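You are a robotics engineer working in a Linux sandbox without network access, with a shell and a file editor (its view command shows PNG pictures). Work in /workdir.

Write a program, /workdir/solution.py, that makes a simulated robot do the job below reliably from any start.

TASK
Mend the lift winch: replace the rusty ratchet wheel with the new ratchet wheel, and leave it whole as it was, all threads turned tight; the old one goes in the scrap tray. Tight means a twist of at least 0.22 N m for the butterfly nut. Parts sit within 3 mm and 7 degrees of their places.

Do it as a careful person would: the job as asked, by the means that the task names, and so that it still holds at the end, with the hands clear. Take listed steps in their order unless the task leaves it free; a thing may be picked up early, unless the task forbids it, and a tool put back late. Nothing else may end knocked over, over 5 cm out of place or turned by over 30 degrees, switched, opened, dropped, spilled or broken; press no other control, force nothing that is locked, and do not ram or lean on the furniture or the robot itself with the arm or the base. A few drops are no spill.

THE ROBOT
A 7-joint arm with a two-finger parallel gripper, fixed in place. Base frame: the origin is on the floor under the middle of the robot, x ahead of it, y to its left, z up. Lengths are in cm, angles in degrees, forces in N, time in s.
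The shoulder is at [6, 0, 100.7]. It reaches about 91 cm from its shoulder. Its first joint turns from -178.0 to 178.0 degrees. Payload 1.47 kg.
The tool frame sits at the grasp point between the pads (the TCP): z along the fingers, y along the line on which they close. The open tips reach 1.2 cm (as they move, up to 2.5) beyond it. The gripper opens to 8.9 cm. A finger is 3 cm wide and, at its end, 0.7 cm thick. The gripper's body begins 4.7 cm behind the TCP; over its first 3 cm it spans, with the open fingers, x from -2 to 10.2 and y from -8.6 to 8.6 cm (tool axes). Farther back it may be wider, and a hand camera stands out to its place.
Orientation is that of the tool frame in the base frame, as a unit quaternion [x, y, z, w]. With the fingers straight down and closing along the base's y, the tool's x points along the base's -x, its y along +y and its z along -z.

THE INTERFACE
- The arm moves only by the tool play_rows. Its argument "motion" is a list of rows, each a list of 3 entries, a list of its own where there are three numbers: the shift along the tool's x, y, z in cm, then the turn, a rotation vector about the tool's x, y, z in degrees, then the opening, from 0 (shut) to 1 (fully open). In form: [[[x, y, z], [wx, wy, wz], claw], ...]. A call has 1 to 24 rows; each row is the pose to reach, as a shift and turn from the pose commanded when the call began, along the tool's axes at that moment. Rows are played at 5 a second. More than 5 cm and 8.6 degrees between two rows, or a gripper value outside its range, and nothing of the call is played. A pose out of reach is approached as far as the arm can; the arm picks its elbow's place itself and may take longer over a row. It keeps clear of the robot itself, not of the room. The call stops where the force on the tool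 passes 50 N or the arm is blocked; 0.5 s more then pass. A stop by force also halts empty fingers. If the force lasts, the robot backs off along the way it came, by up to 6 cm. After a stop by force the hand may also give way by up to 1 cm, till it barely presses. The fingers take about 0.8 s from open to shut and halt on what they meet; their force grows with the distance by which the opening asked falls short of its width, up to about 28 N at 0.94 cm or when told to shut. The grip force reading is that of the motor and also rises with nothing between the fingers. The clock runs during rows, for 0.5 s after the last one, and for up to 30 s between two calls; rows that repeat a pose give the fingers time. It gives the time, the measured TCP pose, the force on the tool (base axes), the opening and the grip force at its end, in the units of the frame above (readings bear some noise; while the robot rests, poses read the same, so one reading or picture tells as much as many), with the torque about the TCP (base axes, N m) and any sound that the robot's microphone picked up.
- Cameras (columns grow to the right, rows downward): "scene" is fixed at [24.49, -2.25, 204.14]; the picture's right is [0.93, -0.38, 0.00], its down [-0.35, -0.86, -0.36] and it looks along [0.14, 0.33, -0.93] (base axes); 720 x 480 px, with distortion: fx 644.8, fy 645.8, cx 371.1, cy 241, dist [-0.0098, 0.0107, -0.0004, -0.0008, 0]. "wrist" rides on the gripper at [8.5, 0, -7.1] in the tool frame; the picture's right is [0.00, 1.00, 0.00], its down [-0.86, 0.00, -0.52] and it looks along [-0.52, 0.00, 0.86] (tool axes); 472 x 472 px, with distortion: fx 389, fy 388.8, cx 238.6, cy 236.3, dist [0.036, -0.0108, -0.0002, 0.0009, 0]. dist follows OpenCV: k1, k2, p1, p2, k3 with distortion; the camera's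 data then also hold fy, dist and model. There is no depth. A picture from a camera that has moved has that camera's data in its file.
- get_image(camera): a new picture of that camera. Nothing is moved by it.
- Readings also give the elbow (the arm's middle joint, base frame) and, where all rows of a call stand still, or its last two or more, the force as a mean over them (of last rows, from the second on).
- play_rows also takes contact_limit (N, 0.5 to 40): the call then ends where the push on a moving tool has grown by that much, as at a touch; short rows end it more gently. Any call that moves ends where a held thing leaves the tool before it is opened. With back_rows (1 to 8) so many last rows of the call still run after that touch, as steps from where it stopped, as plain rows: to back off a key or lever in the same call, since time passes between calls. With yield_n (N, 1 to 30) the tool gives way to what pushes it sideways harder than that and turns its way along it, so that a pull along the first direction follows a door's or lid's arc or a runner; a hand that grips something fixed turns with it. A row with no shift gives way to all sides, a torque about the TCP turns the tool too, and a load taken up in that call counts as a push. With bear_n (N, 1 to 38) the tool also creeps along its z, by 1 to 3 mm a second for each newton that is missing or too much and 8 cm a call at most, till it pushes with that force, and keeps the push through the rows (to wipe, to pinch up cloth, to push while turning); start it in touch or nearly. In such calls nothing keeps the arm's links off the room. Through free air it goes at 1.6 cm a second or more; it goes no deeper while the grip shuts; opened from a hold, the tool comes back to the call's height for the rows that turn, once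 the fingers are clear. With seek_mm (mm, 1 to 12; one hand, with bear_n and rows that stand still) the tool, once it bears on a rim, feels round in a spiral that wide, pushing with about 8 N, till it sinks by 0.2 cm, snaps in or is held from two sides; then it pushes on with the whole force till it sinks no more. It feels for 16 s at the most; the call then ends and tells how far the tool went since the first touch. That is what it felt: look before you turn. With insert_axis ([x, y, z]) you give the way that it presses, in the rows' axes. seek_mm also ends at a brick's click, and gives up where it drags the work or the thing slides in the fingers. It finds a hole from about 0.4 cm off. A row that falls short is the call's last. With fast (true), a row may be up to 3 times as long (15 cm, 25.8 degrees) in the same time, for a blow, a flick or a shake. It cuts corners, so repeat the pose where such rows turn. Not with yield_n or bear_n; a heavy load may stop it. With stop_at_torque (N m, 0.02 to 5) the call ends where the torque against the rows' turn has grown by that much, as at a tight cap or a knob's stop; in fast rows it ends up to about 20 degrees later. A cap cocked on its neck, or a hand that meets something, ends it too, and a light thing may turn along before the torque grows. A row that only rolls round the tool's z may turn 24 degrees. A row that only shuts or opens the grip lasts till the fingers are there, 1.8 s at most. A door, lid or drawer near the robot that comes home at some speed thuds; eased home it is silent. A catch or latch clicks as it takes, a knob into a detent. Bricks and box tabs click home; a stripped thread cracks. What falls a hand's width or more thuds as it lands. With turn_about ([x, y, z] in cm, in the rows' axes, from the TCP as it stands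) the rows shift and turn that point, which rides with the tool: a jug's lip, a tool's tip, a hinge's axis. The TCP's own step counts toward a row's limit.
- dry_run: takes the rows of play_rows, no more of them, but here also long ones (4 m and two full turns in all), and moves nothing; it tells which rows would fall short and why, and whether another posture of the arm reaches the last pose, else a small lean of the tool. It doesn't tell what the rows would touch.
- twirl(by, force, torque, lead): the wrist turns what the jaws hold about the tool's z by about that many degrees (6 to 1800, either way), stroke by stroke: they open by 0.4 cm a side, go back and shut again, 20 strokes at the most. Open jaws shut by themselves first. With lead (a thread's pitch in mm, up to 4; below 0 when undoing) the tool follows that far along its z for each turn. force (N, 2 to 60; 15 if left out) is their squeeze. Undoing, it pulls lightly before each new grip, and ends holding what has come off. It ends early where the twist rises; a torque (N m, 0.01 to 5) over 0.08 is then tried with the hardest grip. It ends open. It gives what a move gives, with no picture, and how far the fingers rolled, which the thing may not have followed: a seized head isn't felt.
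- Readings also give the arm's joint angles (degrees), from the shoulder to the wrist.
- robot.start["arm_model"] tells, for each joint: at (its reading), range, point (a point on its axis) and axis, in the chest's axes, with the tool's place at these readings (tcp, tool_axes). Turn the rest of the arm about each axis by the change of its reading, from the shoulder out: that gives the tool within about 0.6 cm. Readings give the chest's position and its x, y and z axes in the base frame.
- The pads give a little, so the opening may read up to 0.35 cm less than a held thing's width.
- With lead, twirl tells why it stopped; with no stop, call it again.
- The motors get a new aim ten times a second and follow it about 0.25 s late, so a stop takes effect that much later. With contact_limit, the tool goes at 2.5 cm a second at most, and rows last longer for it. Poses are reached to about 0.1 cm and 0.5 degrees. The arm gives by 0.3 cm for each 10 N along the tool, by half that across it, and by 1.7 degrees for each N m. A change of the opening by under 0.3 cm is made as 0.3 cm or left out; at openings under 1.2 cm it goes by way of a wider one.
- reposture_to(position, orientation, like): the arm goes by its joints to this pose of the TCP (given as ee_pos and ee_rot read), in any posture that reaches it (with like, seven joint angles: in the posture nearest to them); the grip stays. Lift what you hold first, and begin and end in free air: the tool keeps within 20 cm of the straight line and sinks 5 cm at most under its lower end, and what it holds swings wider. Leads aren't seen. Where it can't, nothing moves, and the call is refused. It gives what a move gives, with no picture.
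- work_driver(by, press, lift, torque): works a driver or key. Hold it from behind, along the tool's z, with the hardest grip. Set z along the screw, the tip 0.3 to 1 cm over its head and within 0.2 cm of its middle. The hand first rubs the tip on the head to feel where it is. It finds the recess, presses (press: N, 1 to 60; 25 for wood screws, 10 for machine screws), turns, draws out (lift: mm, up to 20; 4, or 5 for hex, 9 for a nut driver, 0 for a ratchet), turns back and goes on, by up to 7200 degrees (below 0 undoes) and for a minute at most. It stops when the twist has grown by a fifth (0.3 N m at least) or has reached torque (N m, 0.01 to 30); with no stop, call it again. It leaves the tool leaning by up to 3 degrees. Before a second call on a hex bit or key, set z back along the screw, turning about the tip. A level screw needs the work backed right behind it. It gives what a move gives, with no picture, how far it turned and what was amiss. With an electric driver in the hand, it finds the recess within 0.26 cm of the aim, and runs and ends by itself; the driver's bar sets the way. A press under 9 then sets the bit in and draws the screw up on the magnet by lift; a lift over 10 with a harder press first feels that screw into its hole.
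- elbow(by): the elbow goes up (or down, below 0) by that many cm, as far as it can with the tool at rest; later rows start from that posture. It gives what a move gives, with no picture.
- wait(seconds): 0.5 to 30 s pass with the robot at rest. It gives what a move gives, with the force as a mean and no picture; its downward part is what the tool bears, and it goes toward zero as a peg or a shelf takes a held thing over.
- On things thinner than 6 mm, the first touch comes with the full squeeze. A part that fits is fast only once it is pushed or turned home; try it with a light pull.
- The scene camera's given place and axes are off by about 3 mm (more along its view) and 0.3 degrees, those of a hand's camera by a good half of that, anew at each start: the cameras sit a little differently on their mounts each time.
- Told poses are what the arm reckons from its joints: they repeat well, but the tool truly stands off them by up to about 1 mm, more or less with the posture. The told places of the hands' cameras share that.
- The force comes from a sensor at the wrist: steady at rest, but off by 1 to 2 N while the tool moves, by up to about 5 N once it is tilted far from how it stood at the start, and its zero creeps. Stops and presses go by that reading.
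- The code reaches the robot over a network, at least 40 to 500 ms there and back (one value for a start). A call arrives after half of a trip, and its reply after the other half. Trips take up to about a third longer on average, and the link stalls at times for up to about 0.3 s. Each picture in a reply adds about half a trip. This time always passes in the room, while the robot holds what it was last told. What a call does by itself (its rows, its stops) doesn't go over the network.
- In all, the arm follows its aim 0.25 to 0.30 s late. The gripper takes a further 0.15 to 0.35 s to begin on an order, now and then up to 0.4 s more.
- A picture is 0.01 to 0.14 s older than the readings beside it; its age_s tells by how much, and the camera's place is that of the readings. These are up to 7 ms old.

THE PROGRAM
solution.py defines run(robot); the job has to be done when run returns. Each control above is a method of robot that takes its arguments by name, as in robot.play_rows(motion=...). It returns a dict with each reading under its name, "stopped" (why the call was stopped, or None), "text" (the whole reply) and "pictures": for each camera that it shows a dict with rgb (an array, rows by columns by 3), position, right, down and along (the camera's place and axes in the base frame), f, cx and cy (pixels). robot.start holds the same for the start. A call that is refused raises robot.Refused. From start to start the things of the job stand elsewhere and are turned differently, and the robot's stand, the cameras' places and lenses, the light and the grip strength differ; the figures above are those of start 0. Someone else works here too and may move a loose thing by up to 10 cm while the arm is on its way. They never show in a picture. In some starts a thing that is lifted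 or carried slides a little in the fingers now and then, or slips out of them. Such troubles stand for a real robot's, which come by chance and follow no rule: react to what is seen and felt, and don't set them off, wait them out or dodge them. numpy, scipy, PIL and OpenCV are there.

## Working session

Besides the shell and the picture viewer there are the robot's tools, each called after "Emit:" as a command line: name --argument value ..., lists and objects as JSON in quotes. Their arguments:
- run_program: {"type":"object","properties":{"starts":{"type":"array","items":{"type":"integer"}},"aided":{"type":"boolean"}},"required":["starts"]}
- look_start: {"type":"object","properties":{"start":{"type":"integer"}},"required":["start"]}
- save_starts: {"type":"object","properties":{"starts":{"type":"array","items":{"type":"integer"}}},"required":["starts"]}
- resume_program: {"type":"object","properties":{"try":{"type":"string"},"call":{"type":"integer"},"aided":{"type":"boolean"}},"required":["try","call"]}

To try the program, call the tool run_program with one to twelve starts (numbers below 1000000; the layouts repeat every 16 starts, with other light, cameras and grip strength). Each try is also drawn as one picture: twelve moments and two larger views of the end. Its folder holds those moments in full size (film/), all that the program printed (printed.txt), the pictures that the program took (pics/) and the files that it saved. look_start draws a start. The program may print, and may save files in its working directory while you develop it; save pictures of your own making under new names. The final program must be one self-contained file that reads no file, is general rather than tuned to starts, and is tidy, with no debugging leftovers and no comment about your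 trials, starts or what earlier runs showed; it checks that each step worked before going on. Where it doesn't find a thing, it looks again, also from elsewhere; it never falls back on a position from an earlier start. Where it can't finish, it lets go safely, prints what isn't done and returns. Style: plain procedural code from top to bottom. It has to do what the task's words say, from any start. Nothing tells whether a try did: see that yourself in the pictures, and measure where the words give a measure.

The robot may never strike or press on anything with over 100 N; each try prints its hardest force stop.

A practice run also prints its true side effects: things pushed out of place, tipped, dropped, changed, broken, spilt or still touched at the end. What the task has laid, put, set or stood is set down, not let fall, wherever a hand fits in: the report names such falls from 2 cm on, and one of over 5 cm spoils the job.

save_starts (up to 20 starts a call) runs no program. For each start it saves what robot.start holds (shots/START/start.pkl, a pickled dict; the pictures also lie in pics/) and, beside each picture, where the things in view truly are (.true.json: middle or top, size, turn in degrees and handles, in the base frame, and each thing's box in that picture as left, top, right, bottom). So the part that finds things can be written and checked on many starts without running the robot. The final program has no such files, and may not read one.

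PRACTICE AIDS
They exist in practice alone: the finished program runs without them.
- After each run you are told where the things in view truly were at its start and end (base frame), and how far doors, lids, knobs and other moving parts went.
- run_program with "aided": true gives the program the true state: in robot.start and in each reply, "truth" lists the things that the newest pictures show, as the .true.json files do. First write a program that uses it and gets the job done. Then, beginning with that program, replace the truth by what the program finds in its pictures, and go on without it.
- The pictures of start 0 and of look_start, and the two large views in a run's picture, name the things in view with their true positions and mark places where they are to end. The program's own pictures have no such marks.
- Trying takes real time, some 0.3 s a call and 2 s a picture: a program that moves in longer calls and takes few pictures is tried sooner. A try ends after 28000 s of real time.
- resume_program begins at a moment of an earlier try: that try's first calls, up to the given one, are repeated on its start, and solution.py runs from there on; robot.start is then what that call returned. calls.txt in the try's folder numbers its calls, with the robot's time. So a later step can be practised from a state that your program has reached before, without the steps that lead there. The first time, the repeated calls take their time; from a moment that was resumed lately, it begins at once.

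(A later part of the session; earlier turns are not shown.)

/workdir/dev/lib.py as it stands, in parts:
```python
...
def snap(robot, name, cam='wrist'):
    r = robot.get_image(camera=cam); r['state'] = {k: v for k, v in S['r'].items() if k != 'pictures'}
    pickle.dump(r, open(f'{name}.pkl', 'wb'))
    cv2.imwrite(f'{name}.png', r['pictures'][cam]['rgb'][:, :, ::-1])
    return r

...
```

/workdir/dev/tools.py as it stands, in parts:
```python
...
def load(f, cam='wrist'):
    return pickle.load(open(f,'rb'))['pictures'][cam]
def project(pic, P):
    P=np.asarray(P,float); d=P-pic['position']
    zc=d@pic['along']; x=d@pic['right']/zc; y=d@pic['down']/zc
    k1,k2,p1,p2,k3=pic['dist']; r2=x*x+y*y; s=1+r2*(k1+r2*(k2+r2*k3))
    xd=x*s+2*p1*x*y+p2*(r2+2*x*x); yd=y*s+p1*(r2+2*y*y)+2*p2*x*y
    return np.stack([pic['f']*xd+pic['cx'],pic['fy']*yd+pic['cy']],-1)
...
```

View /workdir/dev/v.png

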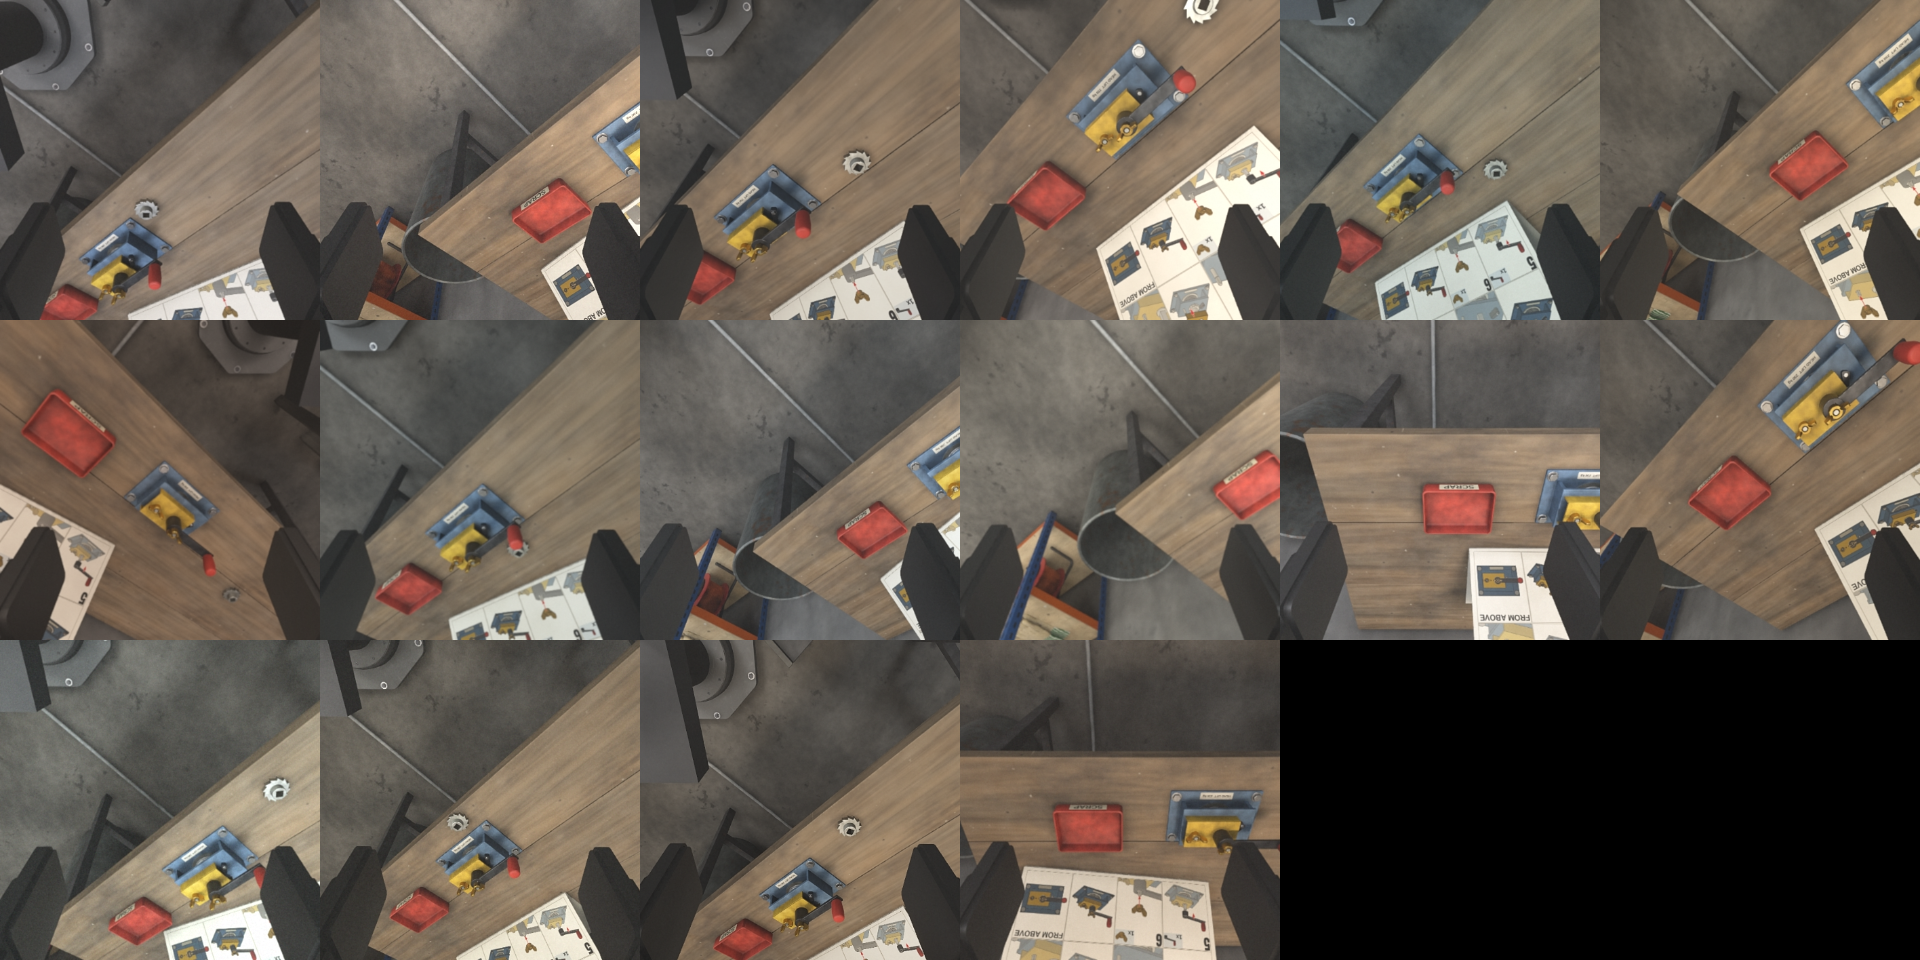

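```bash
cd /workdir/dev; cat > core.py <<'EOF'
import cv2
import numpy as np
from scipy.spatial.transform import Rotation

X, Y, Z = np.eye(3)


# ---------------------------------------------------------------- poses
# A pose is a 4 x 4 matrix; lengths are in cm and angles in degrees.

def spin(vector):
    return Rotation.from_rotvec(np.asarray(vector, float), degrees=True).as_matrix()


def pose(place=(0, 0, 0), yaw=0.0, pitch=0.0, roll=0.0):
    out = np.eye(4)
    out[:3, :3] = spin(yaw * Z) @ spin(pitch * Y) @ spin(roll * X)
    out[:3, 3] = place
    return out


def inv(frame):
    return np.linalg.inv(frame)


def at(frame, points):
    return np.asarray(points, float) @ frame[:3, :3].T + frame[:3, 3]


def nudged(frame, step):
    """The pose shifted by step[:3] and turned about its own origin by step[3:] (outer axes)."""
    out = frame.copy()
    out[:3, :3] = spin(step[3:]) @ frame[:3, :3]
    out[:3, 3] += step[:3]
    return out


def yaw_of(frame):
    return np.degrees(np.arctan2(frame[1, 0], frame[0, 0]))


def lean_of(frame):
    return np.degrees(np.arccos(np.clip(frame[2, 2], -1, 1)))


def wrap(angle, period=360.0):
    return (angle + period / 2) % period - period / 2


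# ---------------------------------------------------------------- shapes
# A shape has edge points with their directions, convex solids that hide things, and round posts
# whose outlines depend on the view.

def join(*shapes):
    return {'points': np.vstack([s['points'] for s in shapes]),
            'along': np.vstack([s['along'] for s in shapes]),
            'solids': [x for s in shapes for x in s['solids']],
            'posts': [x for s in shapes for x in s['posts']]}


def wire(corners, step=0.25, closed=True):
    corners = np.asarray(corners, float)
    points, along = [np.zeros((0, 3))], [np.zeros((0, 3))]
    for a, b in zip(corners if closed else corners[:-1], np.roll(corners, -1, axis=0)):
        length = np.linalg.norm(b - a)
        n = max(1, round(length / step))
        points.append(a + np.outer((np.arange(n) + 0.5) / n, b - a))
        along.append(np.tile((b - a) / length, (n, 1)))
    return {'points': np.vstack(points), 'along': np.vstack(along), 'solids': [], 'posts': []}


def level(outline, z):
    return np.column_stack([outline, np.full(len(outline), z)])


def oblong(x0, x1, y0, y1):
    return np.array([[x0, y0], [x1, y0], [x1, y1], [x0, y1]], float)


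def circle(x, y, radius, n=24):
    angle = (np.arange(n) + 0.5) * 2 * np.pi / n
    return np.column_stack([x + radius * np.cos(angle), y + radius * np.sin(angle)])


def solid(outline, z0, z1):
    """A convex upright prism (outline anticlockwise) that only hides; it adds no edges."""
    side = np.roll(outline, -1, axis=0) - outline
    normals = np.column_stack([side[:, 1], -side[:, 0]]) / np.linalg.norm(side, axis=1)[:, None]
    planes = np.vstack([np.column_stack([level(normals, 0), -np.sum(normals * outline, axis=1)]),
                        [0, 0, 1, -z1], [0, 0, -1, z0]])
    return dict(wire([]), solids=[planes])


def prism(outline, z0, z1, step=0.25):
    return join(solid(outline, z0, z1), wire(level(outline, z1), step), wire(level(outline, z0), step))


def post(x, y, radius, z0, z1, n=24, foot=True):
    outline = circle(x, y, radius, n)
    rims = [wire(level(outline, z), 9) for z in ([z0, z1] if foot else [z1])]
    sides = dict(wire([]), posts=[(np.array([x, y, z0], float), np.array([x, y, z1], float), radius)])
    return join(solid(outline, z0, z1), sides, *rims)


def moved(shape, frame):
    return {'points': at(frame, shape['points']), 'along': shape['along'] @ frame[:3, :3].T,
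            'solids': [planes @ inv(frame) for planes in shape['solids']],
            'posts': [(at(frame, a), at(frame, b), radius) for a, b, radius in shape['posts']]}


def hidden(points, eye, solids, skin=0.04):
    out = np.zeros(len(points), bool)
    for planes in solids:
        height = points @ planes[:, :3].T + planes[:, 3] + skin
        rate = (eye - points) @ planes[:, :3].T
        cross = -height / np.where(np.abs(rate) < 1e-9, 1e-9, rate)
        enter = np.where(rate <= -1e-9, cross, 0).max(axis=1)
        leave = np.where(rate > -1e-9, cross, 1).min(axis=1)
        out |= np.maximum(enter, 0) < np.minimum(leave, 1)
    return out


def fingers(opening):
    """The gripper in the tool frame, a little oversize, as something that hides."""
    half, tip = opening / 2, tip_depth(opening)
    parts = []
    for side in (-1, 1):
        for width, thick, z0, z1 in ((1.62, 0.85, tip - 2.0, tip + 0.12), (1.7, 1.5, tip - 4.2, tip - 1.55),
                                     (2.0, 2.6, tip - 9.0, tip - 3.5)):
            y0, y1 = sorted([side * (half - 0.1), side * (half + thick)])
            parts.append(solid(oblong(-width, width, y0, y1), z0, z1))
    return join(*parts)


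def tip_depth(opening):
    """How far the finger tips reach beyond the TCP."""
    return float(np.interp(opening, [0, 0.8, 1.8, 2.7, 3.6, 4.4, 5.3, 7.1, 8.9],
                           [2.45, 2.5, 2.52, 2.51, 2.45, 2.38, 2.25, 1.85, 1.24]))


# ---------------------------------------------------------------- pictures

def make_view(picture, fix=np.eye(4), screen=()):
    camera = pose(picture['position'])
    axes = np.column_stack([picture['right'], picture['down'], picture['along']])
    camera[:3, :3] = Rotation.from_matrix(axes).as_matrix()
    rgb = np.asarray(picture['rgb'], np.float32)
    return {'told': camera, 'camera': camera @ fix, 'screen': list(screen),
            'focal': np.array([picture['f'], picture.get('fy', picture['f'])]),
            'centre': np.array([picture['cx'], picture['cy']]),
            'dist': np.array(picture.get('dist', np.zeros(5)), float),
            'rgb': cv2.GaussianBlur(rgb, (0, 0), 0.8)}


def project(view, points, camera=None):
    local = at(inv(view['camera'] if camera is None else camera), points)
    depth = np.maximum(local[..., 2], 0.5)
    x, y = np.clip(local[..., 0] / depth, -1.5, 1.5), np.clip(local[..., 1] / depth, -1.5, 1.5)
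    k1, k2, p1, p2, k3 = view['dist']
    r2 = x * x + y * y
    gain = 1 + r2 * (k1 + r2 * (k2 + r2 * k3))
    bent = np.stack([x * gain + 2 * p1 * x * y + p2 * (r2 + 2 * x * x),
                     y * gain + p1 * (r2 + 2 * y * y) + 2 * p2 * x * y], axis=-1)
    return bent * view['focal'] + view['centre']


def on_level(view, pixel, z):
    """The point at height z that a pixel shows."""
    flat = (np.asarray(pixel, float) - view['centre']) / view['focal']
    flat = cv2.undistortPoints(flat.reshape(1, 1, 2), np.eye(3), view['dist']).ravel()
    way = view['camera'][:3, :3] @ np.append(flat, 1)
    eye = view['camera'][:3, 3]
    return eye + way * (z - eye[2]) / min(way[2], -1e-3)


def in_frame(view, pixels, margin=3):
    rows, columns = view['rgb'].shape[:2]
    return np.all((pixels > margin) & (pixels < np.array([columns, rows]) - 1 - margin), axis=-1)


def sample(image, pixels):
    pixels = np.asarray(pixels, np.float32)
    return cv2.remap(image, pixels[..., 0], pixels[..., 1], cv2.INTER_LINEAR, borderMode=cv2.BORDER_REPLICATE)


def edges_in_view(view, shape, frame, cover=()):
    """The shape's edge points that the view can show: own coordinates, pixels and pixel normals."""
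    eye = at(inv(frame), view['camera'][:3, 3])
    points, along = [shape['points']], [shape['along']]
    for a, b, radius in shape['posts']:
        axis = (b - a) / np.linalg.norm(b - a)
        out = eye - a - axis * (axis @ (eye - a))
        far = np.linalg.norm(out)
        if far > 2 * radius:
            out, near = out / far, radius / far
            for side in (-1, 1):
                offset = radius * (near * out + side * np.sqrt(1 - near ** 2) * np.cross(axis, out))
                line = wire([a + offset, b + offset], 0.2, closed=False)
                points.append(line['points'])
                along.append(line['along'])
    points, along = np.vstack(points), np.vstack(along)
    world = at(frame, points)
    pixels = project(view, world)
    tangent = project(view, at(frame, points + 0.05 * along)) - pixels
    length = np.linalg.norm(tangent, axis=1)
    keep = in_frame(view, pixels) & (length > 0.3 * np.median(length))
    keep[keep] = ~hidden(points[keep], eye, shape['solids'])
    keep[keep] = ~hidden(world[keep], view['camera'][:3, 3], view['screen'] + list(cover))
    tangent = tangent[keep] / length[keep, None]
    return points[keep], pixels[keep], np.column_stack([-tangent[:, 1], tangent[:, 0]])


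def match_edges(view, pixels, normals, reach):
    """For each expected edge point: how far along its normal the picture's edge lies, and its strength."""
    offsets = np.arange(-reach - 1.5, reach + 1.51, 0.5)
    tangent = np.column_stack([normals[:, 1], -normals[:, 0]])
    profile = sum(sample(view['rgb'], pixels[:, None] + offsets[:, None] * normals[:, None] + k * tangent[:, None])
                  for k in (-1.2, 0, 1.2)) / 3
    slope = np.linalg.norm(profile[:, 2:] - profile[:, :-2], axis=2)
    slope /= 0.6 + profile.mean(axis=(1, 2))[:, None] / 250
    before, middle, after = slope[:, :-2], slope[:, 1:-1], slope[:, 2:]
    offsets = offsets[2:-2]
    worth = np.sqrt(middle) * ((middle >= before) & (middle > after)) * np.exp(-(offsets / reach) ** 2)
    rows, best = np.arange(len(pixels)), worth.argmax(axis=1)
    a, b, c = before[rows, best], middle[rows, best], after[rows, best]
    shift = offsets[best] + 0.25 * np.clip((c - a) / np.maximum(2 * b - a - c, 1e-6), -1, 1)
    return shift, np.where(worth[rows, best] > 0, np.clip((b - 2.0) / 6.0, 0, 1), 0)


def fit(views, shape, frame, slack, reaches=(6, 4, 2.5, 1.5), cover=(), camera_slack=None):
    """Pulls a shape's pose onto the edges in the views.

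    slack says how far each of the pose's six values may be off (0 holds it). With camera_slack the
    camera's place on its mount is fitted too, and the views are updated. Gives the pose and the share
    of the visible edge points that lie on an edge of the picture."""
    slack = np.concatenate([slack, np.zeros(6) if camera_slack is None else camera_slack]).astype(float)
    free = np.flatnonzero(slack)
    cameras = [view['camera'] for view in views]
    values = np.zeros(12)

    def misses(values, found):
        body, mount = nudged(frame, values[:6]), nudged(np.eye(4), values[6:])
        return np.concatenate([np.sum((project(views[k], at(body, points), cameras[k] @ mount) - goals) * normals, 1)
                               for k, points, goals, normals, _ in found])

    for reach in reaches:
        found = []
        for k, view in enumerate(views):
            points, pixels, normals = edges_in_view(view, shape, nudged(frame, values[:6]), cover)
            if len(points) >= 8:
                shift, strength = match_edges(view, pixels, normals, reach)
                found.append((k, points, pixels + shift[:, None] * normals, normals, strength))
        if not found:
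            return frame, 0.0
        strength = np.concatenate([f[4] for f in found])
        miss = misses(values, found)
        slopes = np.column_stack([(misses(values + 0.01 * np.eye(12)[i], found) - miss) / 0.01 for i in free])
        prior = np.diag((2.0 / slack[free]) ** 2)
        step = np.zeros(len(free))
        for width in np.geomspace(reach, max(0.2 * reach, 0.4), 8):
            weight = strength / (1 + ((miss + slopes @ step) / width) ** 2) ** 2
            step = -np.linalg.solve(slopes.T @ (weight[:, None] * slopes) + prior,
                                    slopes.T @ (weight * miss) + prior @ values[free])
        values[free] += step
        for view, camera in zip(views, cameras):
            view['camera'] = camera @ nudged(np.eye(4), values[6:])
    return nudged(frame, values[:6]), float(np.mean(strength * (np.abs(misses(values, found)) < 1.0)))
EOF
cat > dbg.py <<'EOF'
import pickle, cv2, numpy as np
from core import *
def getview(f, fix=np.eye(4)):
    d=pickle.load(open(f,'rb')); st=d['state']
    tool=pose(st['ee_pos']); tool[:3,:3]=Rotation.from_quat(st['ee_rot']).as_matrix()
    v=make_view(d['pictures']['wrist'],fix,moved(fingers(st['opening']),tool)['solids']); v['raw']=d['pictures']['wrist']['rgb']; v['tool']=tool; v['truth']=d.get('truth'); v['opening']=st['opening']
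    return v
def draw(view, items, sc=2, crop=None, cover=()):
    im=cv2.resize(np.ascontiguousarray(view.get('raw',view['rgb']).astype(np.uint8)[:,:,::-1]),None,fx=sc,fy=sc,interpolation=cv2.INTER_CUBIC)
    for shape,fr in items:
        pts,px,n=edges_in_view(view,shape,fr,cover)
        if len(px)==0: continue
        sh,s=match_edges(view,px,n,1.5)
        for p,a,b in zip(px,sh,s):
            q=(p+0.5)*sc-0.5
            cv2.circle(im,(int(round(q[0]*8)),int(round(q[1]*8))),8,(0,255,0) if abs(a)<0.7 and b>0.3 else (0,0,255),-1,cv2.LINE_AA,3)
    if crop is not None:
        c=(project(view,crop[0])+0.5)*sc; r=crop[1]
        im=cv2.getRectSubPix(im,(2*r,2*r),(float(round(c[0])),float(round(c[1]))))
    return im
def sheet(ims,cols,name='v.png'):
    H=max(i.shape[0] for i in ims); W=max(i.shape[1] for i in ims)
    ims=[cv2.copyMakeBorder(i,0,H-i.shape[0],0,W-i.shape[1],0) for i in ims]
    while len(ims)%cols: ims.append(ims[0]*0)
    cv2.imwrite(name,np.vstack([np.hstack(ims[i:i+cols]) for i in range(0,len(ims),cols)]))
def show(fr):
    return f"{np.round(fr[:3,3],3)} yaw {yaw_of(fr):.2f} lean {lean_of(fr):.2f}"
def fit_dims(items, p0, reaches=(4,2.5,1.5,1.5)):
    """items: (view, builder(params)->shape, frame). Fits the named parameters."""
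    names=list(p0); x=np.array([p0[n] for n in names],float)
    for reach in reaches:
        A=[];b=[];w=[]
        for view,build,fr in items:
            s0=build(dict(zip(names,x)))
            s0=dict(s0,posts=[])
            pts,px,n=edges_in_view(view,s0,fr)
            idx=[int(np.argmin(np.abs(s0['points']-p).sum(1))) for p in pts]
            sh,s=match_edges(view,px,n,reach)
            J=[]
            for i in range(len(x)):
                s1=build(dict(zip(names,x+1e-5*np.eye(len(x))[i])))
                J.append(np.sum((project(view,at(fr,s1['points'][idx]))-px)*n,1)/1e-5)
            A.append(np.array(J).T);b.append(sh);w.append(s)
        A=np.vstack(A);b=np.concatenate(b);w=np.concatenate(w); d=np.zeros(len(x))
        for width in np.geomspace(reach,0.5,8):
            ww=w/(1+((b-A@d)/width)**2)**2
            d=np.linalg.solve(A.T@(ww[:,None]*A)+np.eye(len(x))*20,A.T@(ww*b))
        x+=d
    return dict(zip(names,np.round(x,3).tolist()))
EOF
cat > t1.py <<'EOF'
from dbg import *
R='../runs/006_start0/'
def base(p):
    s=[prism(oblong(-p['bu'],p['bu'],-p['bv'],p['bv']),0,p['bz']),
       prism(oblong(p['d0'],p['d1'],-p['dv'],p['dv']),p['dz0'],p['dz']),
       solid(oblong(-5.8,6.0,-3.9,3.9),0.4,3.7),
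       wire(level(oblong(-p['lu'],p['lu'],p['l0'],p['l1']),p['bz'])),
       prism(oblong(-.6,.6,-.6,.6),4,p['sz'],0.3), post(0,0,p['tr'],8.5,p['tz'],12,False), post(p['su'],0,p['tr'],4,p['uz'],12,False)]
    for a in (-1,1):
        for b in (-1,1):
            s+= [wire(level(circle(a*p['wu'],b*p['wv'],p['wr']),p['wz']),9), solid(circle(a*p['wu'],b*p['wv'],0.7,8),0.4,1.1)]
    return join(*s)
p=dict(bu=8.5,bv=6,bz=0.4,d0=-6.1,d1=6.4,dv=4.1,dz0=3.7,dz=4,lu=3.0,l0=-5.7,l1=-4.3,sz=8.4,tr=0.33,tz=9.6,su=4.6,uz=6.7,wu=7.4,wv=4.9,wr=0.95,wz=0.5)
views=[getview(R+f'bare{k}.pkl') for k in range(5)]
fr=pose([37.477,40.305,74],-45)
for it in range(3):
    fr,q=fit(views,base(p),fr,[1,1,0,0,0,3],camera_slack=[.3,.3,.3,.3,.3,.3])
    fix=inv(views[0]['told'])@views[0]['camera']
    print(show(fr),q,np.round(fix[:3,3],3),np.round(Rotation.from_matrix(fix[:3,:3]).as_rotvec(degrees=True),3))
    p=fit_dims([(v,base,fr) for v in views],p); print(p)
sheet([draw(v,[(base(p),fr)],2)[:760] for v in (views[0],views[1],views[3],views[4])],2)
pickle.dump((fix,fr),open('fix0.pkl','wb'))
EOF
python3 t1.py
```

```text
[37.515 40.345 74.   ] yaw -44.81 lean 0.00 0.6338193416595459 [-0.021  0.107 -0.241] [-0.     0.146  0.027]
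{'bu': 8.5, 'bv': 5.984, 'bz': 0.394, 'd0': -6.208, 'd1': 6.58, 'dv': 4.143, 'dz0': 3.865, 'dz': 3.866, 'lu': 3.038, 'l0': -5.751, 'l1': -4.3, 'sz': 8.579, 'tr': 0.31, 'tz': 9.86, 'su': 4.592, 'uz': 6.924, 'wu': 7.417, 'wv': 4.809, 'wr': 0.957, 'wz': 0.646}
[37.508 40.34  74.   ] yaw -44.84 lean 0.00 0.8002816438674927 [-0.045  0.117 -0.244] [0.019 0.191 0.036]
{'bu': 8.502, 'bv': 5.959, 'bz': 0.397, 'd0': -6.204, 'd1': 6.583, 'dv': 4.143, 'dz0': 3.873, 'dz': 3.873, 'lu': 3.037, 'l0': -5.741, 'l1': -4.3, 'sz': 8.572, 'tr': 0.312, 'tz': 9.85, 'su': 4.589, 'uz': 6.932, 'wu': 7.42, 'wv': 4.806, 'wr': 0.957, 'wz': 0.636}
[37.504 40.335 74.   ] yaw -44.81 lean 0.00 0.7980460524559021 [-0.041  0.14  -0.246] [ 0.08   0.181 -0.   ]
{'bu': 8.504, 'bv': 5.947, 'bz': 0.411, 'd0': -6.206, 'd1': 6.583, 'dv': 4.147, 'dz0': 3.864, 'dz': 3.864, 'lu': 3.038, 'l0': -5.728, 'l1': -4.3, 'sz': 8.578, 'tr': 0.312, 'tz': 9.858, 'su': 4.59, 'uz': 6.938, 'wu': 7.424, 'wv': 4.802, 'wr': 0.955, 'wz': 0.621}
```

View /workdir/dev/v.png

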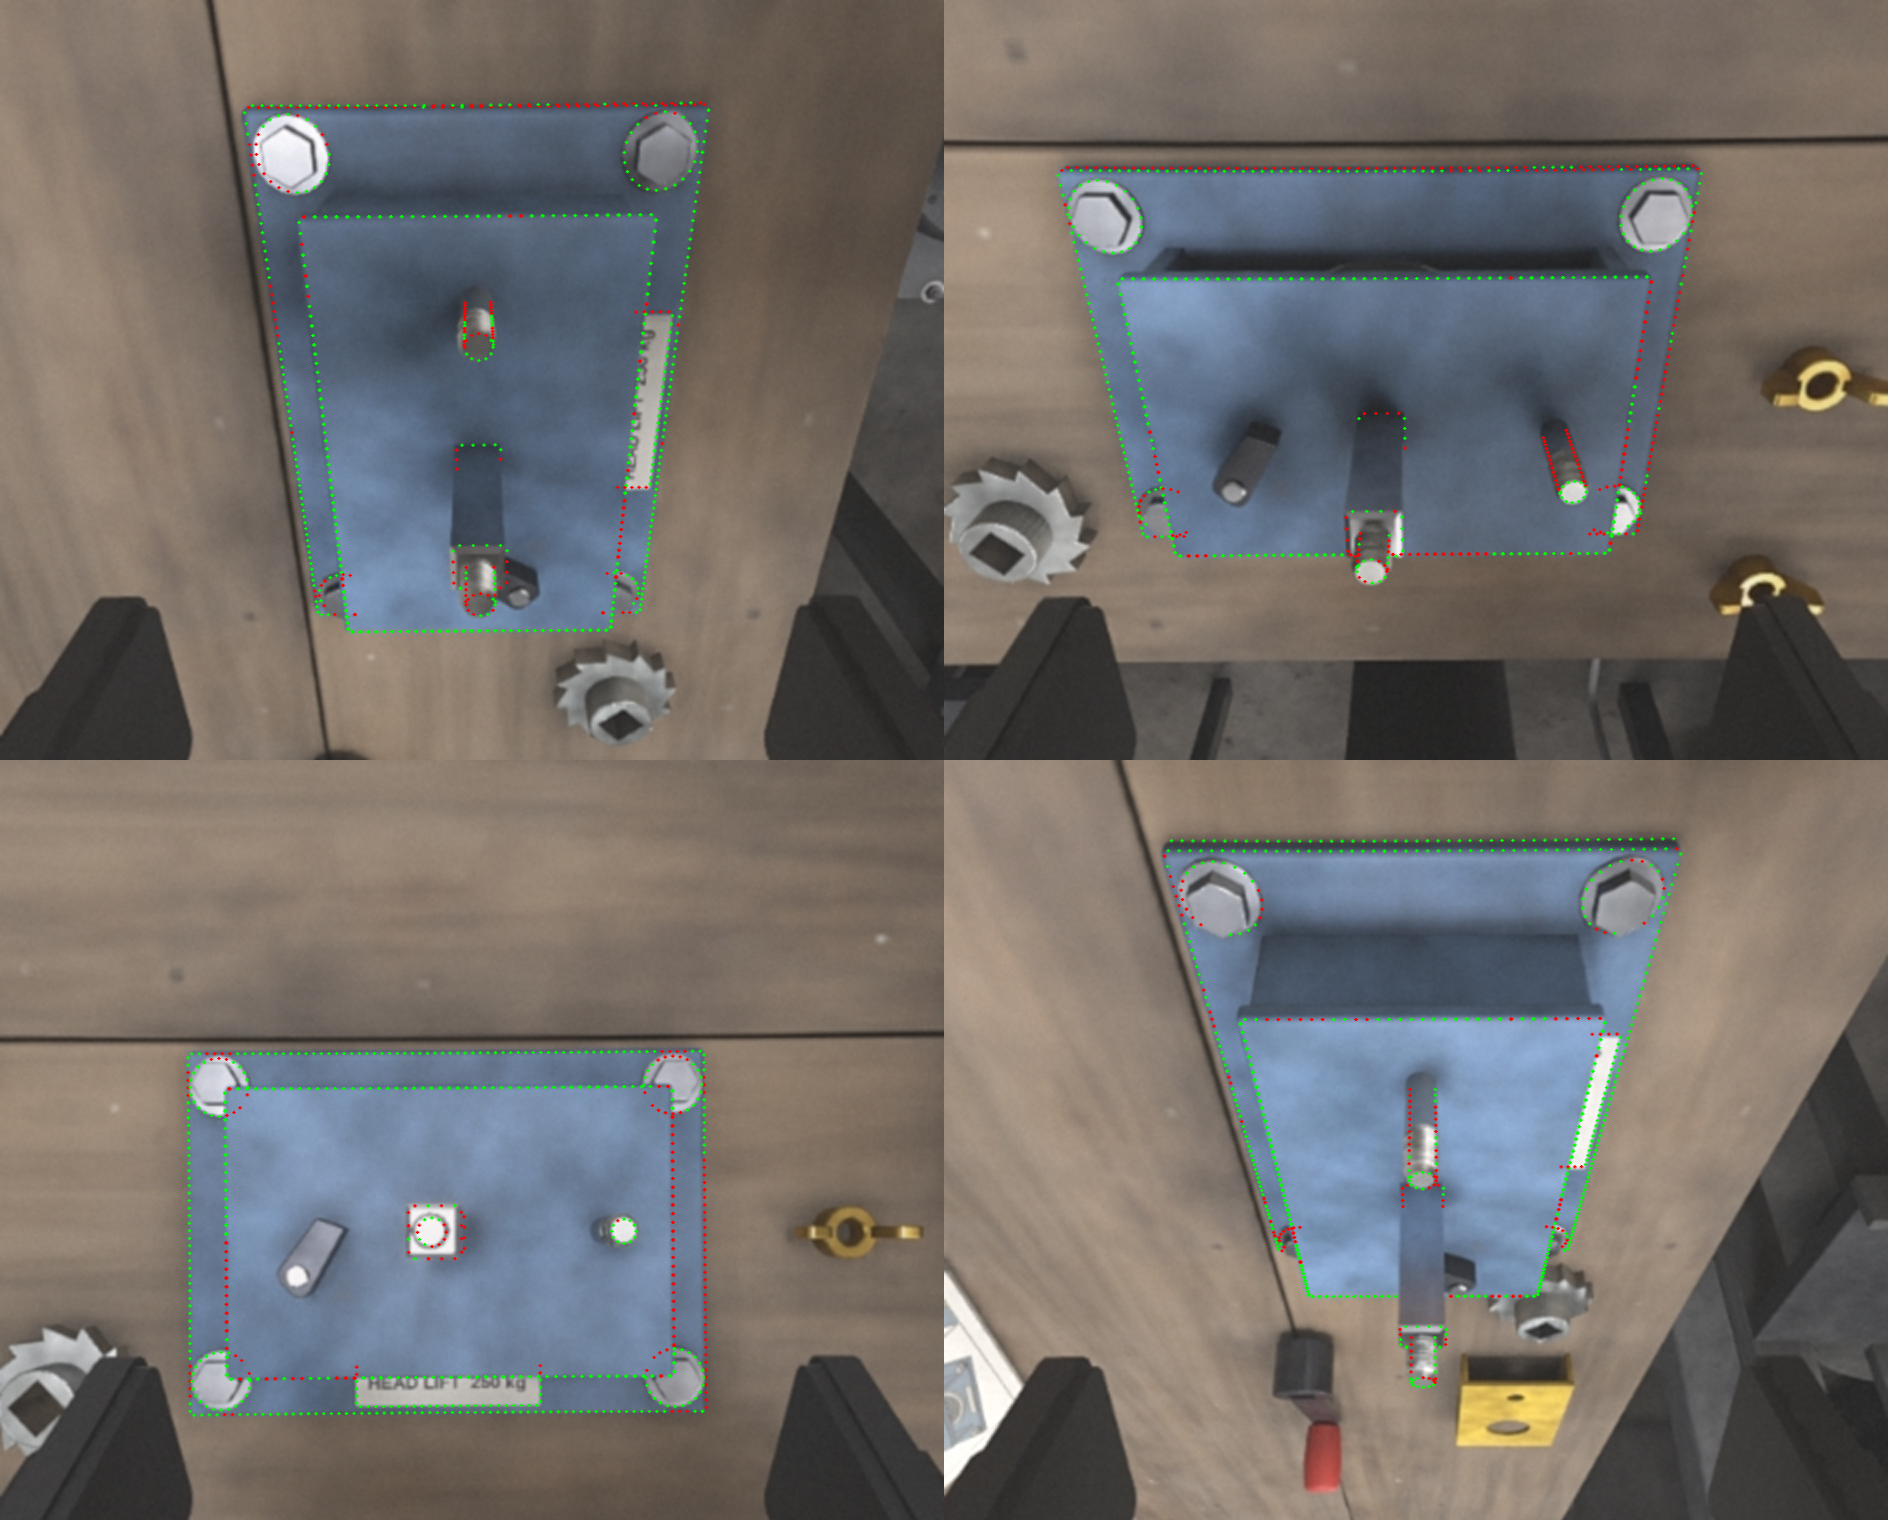

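```bash
cd /workdir/dev; cat > t2.py <<'EOF'
from dbg import *
R='../runs/006_start0/'; R4='../runs/004_start0/'
fix,fr0=pickle.load(open('fix0.pkl','rb'))
def base(p, spindle=True):
    s=[prism(oblong(-p['bu'],p['bu'],-p['bv'],p['bv']),0,p['bz']),
       prism(oblong(p['d0'],p['d1'],-p['dv'],p['dv']),p['dz']-p['dt'],p['dz']),
       solid(oblong(-5.8,6.0,-3.9,3.9),0.4,3.7),
       wire(level(oblong(-p['lu'],p['lu'],p['l0'],p['l1']),p['bz']))]
    if spindle: s+=[solid(oblong(-.6,.6,-.6,.6),4,8.5), wire(level(oblong(-p['ss'],p['ss'],-p['ss'],p['ss']),p['sz'])), post(0,0,p['tr'],8.5,p['tz'],12,False), post(p['su'],0,p['tr'],4,p['uz'],12,False)]
    for a in (-1,1):
        for b in (-1,1):
            s+= [wire(level(circle(a*p['wu'],b*p['wv'],p['wr']),p['wz']),9), solid(circle(a*p['wu'],b*p['wv'],0.8,8),0.4,1.15)]
    return join(*s)
def guard(p):
    return join(prism(oblong(p['g0'],p['g1'],-p['gv'],p['gv']),p['gz']-0.3,p['gz']), solid(oblong(-3,6.2,-2.9,2.9),4,5.7))
crank=join(solid(circle(0,0,1.5),5.9,8.8),solid(oblong(-11,0,-.9,.9),8.1,8.8),solid(circle(-9.5,0,1.3),8.5,13),solid(oblong(-1.9,1.9,-.9,.9),8.8,11),solid(oblong(2.7,6.5,-.9,.9),5.9,8))
p=dict(bu=8.5,bv=6,bz=0.4,d0=-6.2,d1=6.6,dv=4.15,dt=0.4,dz=4,lu=3.0,l0=-5.7,l1=-4.3,ss=0.5,sz=8.7,tr=0.31,tz=9.85,su=4.6,uz=6.93,wu=7.4,wv=4.8,wr=0.95,wz=0.6,g0=-3,g1=6.2,gv=2.9,gz=5.9)
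items=[(getview(R+f'bare{k}.pkl',fix),base) for k in range(5)]+[(getview(R+f'noguard{k}.pkl',fix),base) for k in range(5)]
items+=[(getview(R+f'nocrank{k}.pkl',fix),lambda p:join(base(p),guard(p))) for k in range(5)]
items+=[(getview(R4+f'w{k}.pkl',fix),lambda p:join(base(p,False),guard(p),crank)) for k in range(11)]
frs=[fr0]*len(items)
for it in range(4):
    out=[fit([v],b(p),f,[1,1,1,1,1,1],reaches=(4,2.5,1.5) if it==0 else (2,1.5)) for (v,b),f in zip(items,frs)]
    frs=[o[0] for o in out]
    p=fit_dims([(v,b,f) for (v,b),f in zip(items,frs)],p,(2,1.5)); print(p)
for o in out: print(show(o[0]),round(o[1],2))
sheet([draw(items[k][0],[(items[k][1](p),frs[k])],2)[:760] for k in (4,11,21,25)],2)
EOF
python3 t2.py
```

```text
{'bu': 8.5, 'bv': 5.99, 'bz': 0.421, 'd0': -6.201, 'd1': 6.612, 'dv': 4.165, 'dt': 0.39, 'dz': 3.944, 'lu': 3.014, 'l0': -5.752, 'l1': -4.286, 'ss': 0.512, 'sz': 8.786, 'tr': 0.309, 'tz': 9.954, 'su': 4.644, 'uz': 7.031, 'wu': 7.435, 'wv': 4.822, 'wr': 0.959, 'wz': 0.625, 'g0': -3.007, 'g1': 6.209, 'gv': 2.911, 'gz': 5.905}
{'bu': 8.5, 'bv': 5.984, 'bz': 0.441, 'd0': -6.195, 'd1': 6.616, 'dv': 4.17, 'dt': 0.387, 'dz': 3.927, 'lu': 3.029, 'l0': -5.749, 'l1': -4.299, 'ss': 0.508, 'sz': 8.796, 'tr': 0.308, 'tz': 9.965, 'su': 4.626, 'uz': 7.033, 'wu': 7.447, 'wv': 4.832, 'wr': 0.958, 'wz': 0.656, 'g0': -3.009, 'g1': 6.212, 'gv': 2.914, 'gz': 5.904}
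{'bu': 8.501, 'bv': 5.981, 'bz': 0.45, 'd0': -6.196, 'd1': 6.614, 'dv': 4.172, 'dt': 0.405, 'dz': 3.919, 'lu': 3.038, 'l0': -5.748, 'l1': -4.302, 'ss': 0.507, 'sz': 8.807, 'tr': 0.309, 'tz': 9.974, 'su': 4.627, 'uz': 7.033, 'wu': 7.454, 'wv': 4.841, 'wr': 0.959, 'wz': 0.659, 'g0': -3.011, 'g1': 6.214, 'gv': 2.915, 'gz': 5.903}
{'bu': 8.501, 'bv': 5.98, 'bz': 0.453, 'd0': -6.197, 'd1': 6.612, 'dv': 4.173, 'dt': 0.421, 'dz': 3.915, 'lu': 3.044, 'l0': -5.748, 'l1': -4.304, 'ss': 0.506, 'sz': 8.806, 'tr': 0.309, 'tz': 9.978, 'su': 4.628, 'uz': 7.032, 'wu': 7.455, 'wv': 4.841, 'wr': 0.958, 'wz': 0.657, 'g0': -3.012, 'g1': 6.215, 'gv': 2.916, 'gz': 5.902}
[37.433 40.388 73.858] yaw -44.80 lean 0.30 0.78
[37.418 40.303 73.859] yaw -44.86 lean 0.22 0.7
[37.51  40.335 73.837] yaw -44.80 lean 0.09 0.82
[37.467 40.361 73.813] yaw -44.80 lean 0.18 0.91
[37.462 40.383 73.893] yaw -44.80 lean 0.23 0.84
[37.42  40.394 73.851] yaw -44.78 lean 0.38 0.75
[37.453 40.336 73.842] yaw -44.88 lean 0.19 0.68
[37.509 40.342 73.903] yaw -44.76 lean 0.09 0.8
[37.487 40.308 73.748] yaw -44.85 lean 0.23 0.92
[37.442 40.387 73.907] yaw -44.74 lean 0.16 0.84
[37.436 40.382 73.885] yaw -44.78 lean 0.46 0.76
[37.428 40.346 73.888] yaw -44.88 lean 0.26 0.69
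[37.534 40.296 73.862] yaw -44.74 lean 0.14 0.81
[37.475 40.338 73.819] yaw -44.93 lean 0.23 0.9
[37.436 40.383 73.903] yaw -44.70 lean 0.30 0.84
[37.569 40.369 73.839] yaw -44.77 lean 0.24 0.78
[37.586 40.31  73.818] yaw -44.77 lean 0.23 0.88
[37.486 40.293 73.866] yaw -44.93 lean 0.61 0.69
[37.485 40.324 73.879] yaw -44.85 lean 0.32 0.63
[37.509 40.319 73.801] yaw -44.87 lean 0.26 0.91
[37.394 40.338 73.872] yaw -44.75 lean 0.88 0.78
[37.404 40.375 73.849] yaw -44.72 lean 0.51 0.82
[37.441 40.382 73.897] yaw -44.70 lean 0.30 0.87
[37.492 40.348 73.943] yaw -44.83 lean 0.03 0.88
[37.486 40.427 73.939] yaw -44.85 lean 0.75 0.8
[37.476 40.531 73.853] yaw -44.51 lean 0.31 0.75
```

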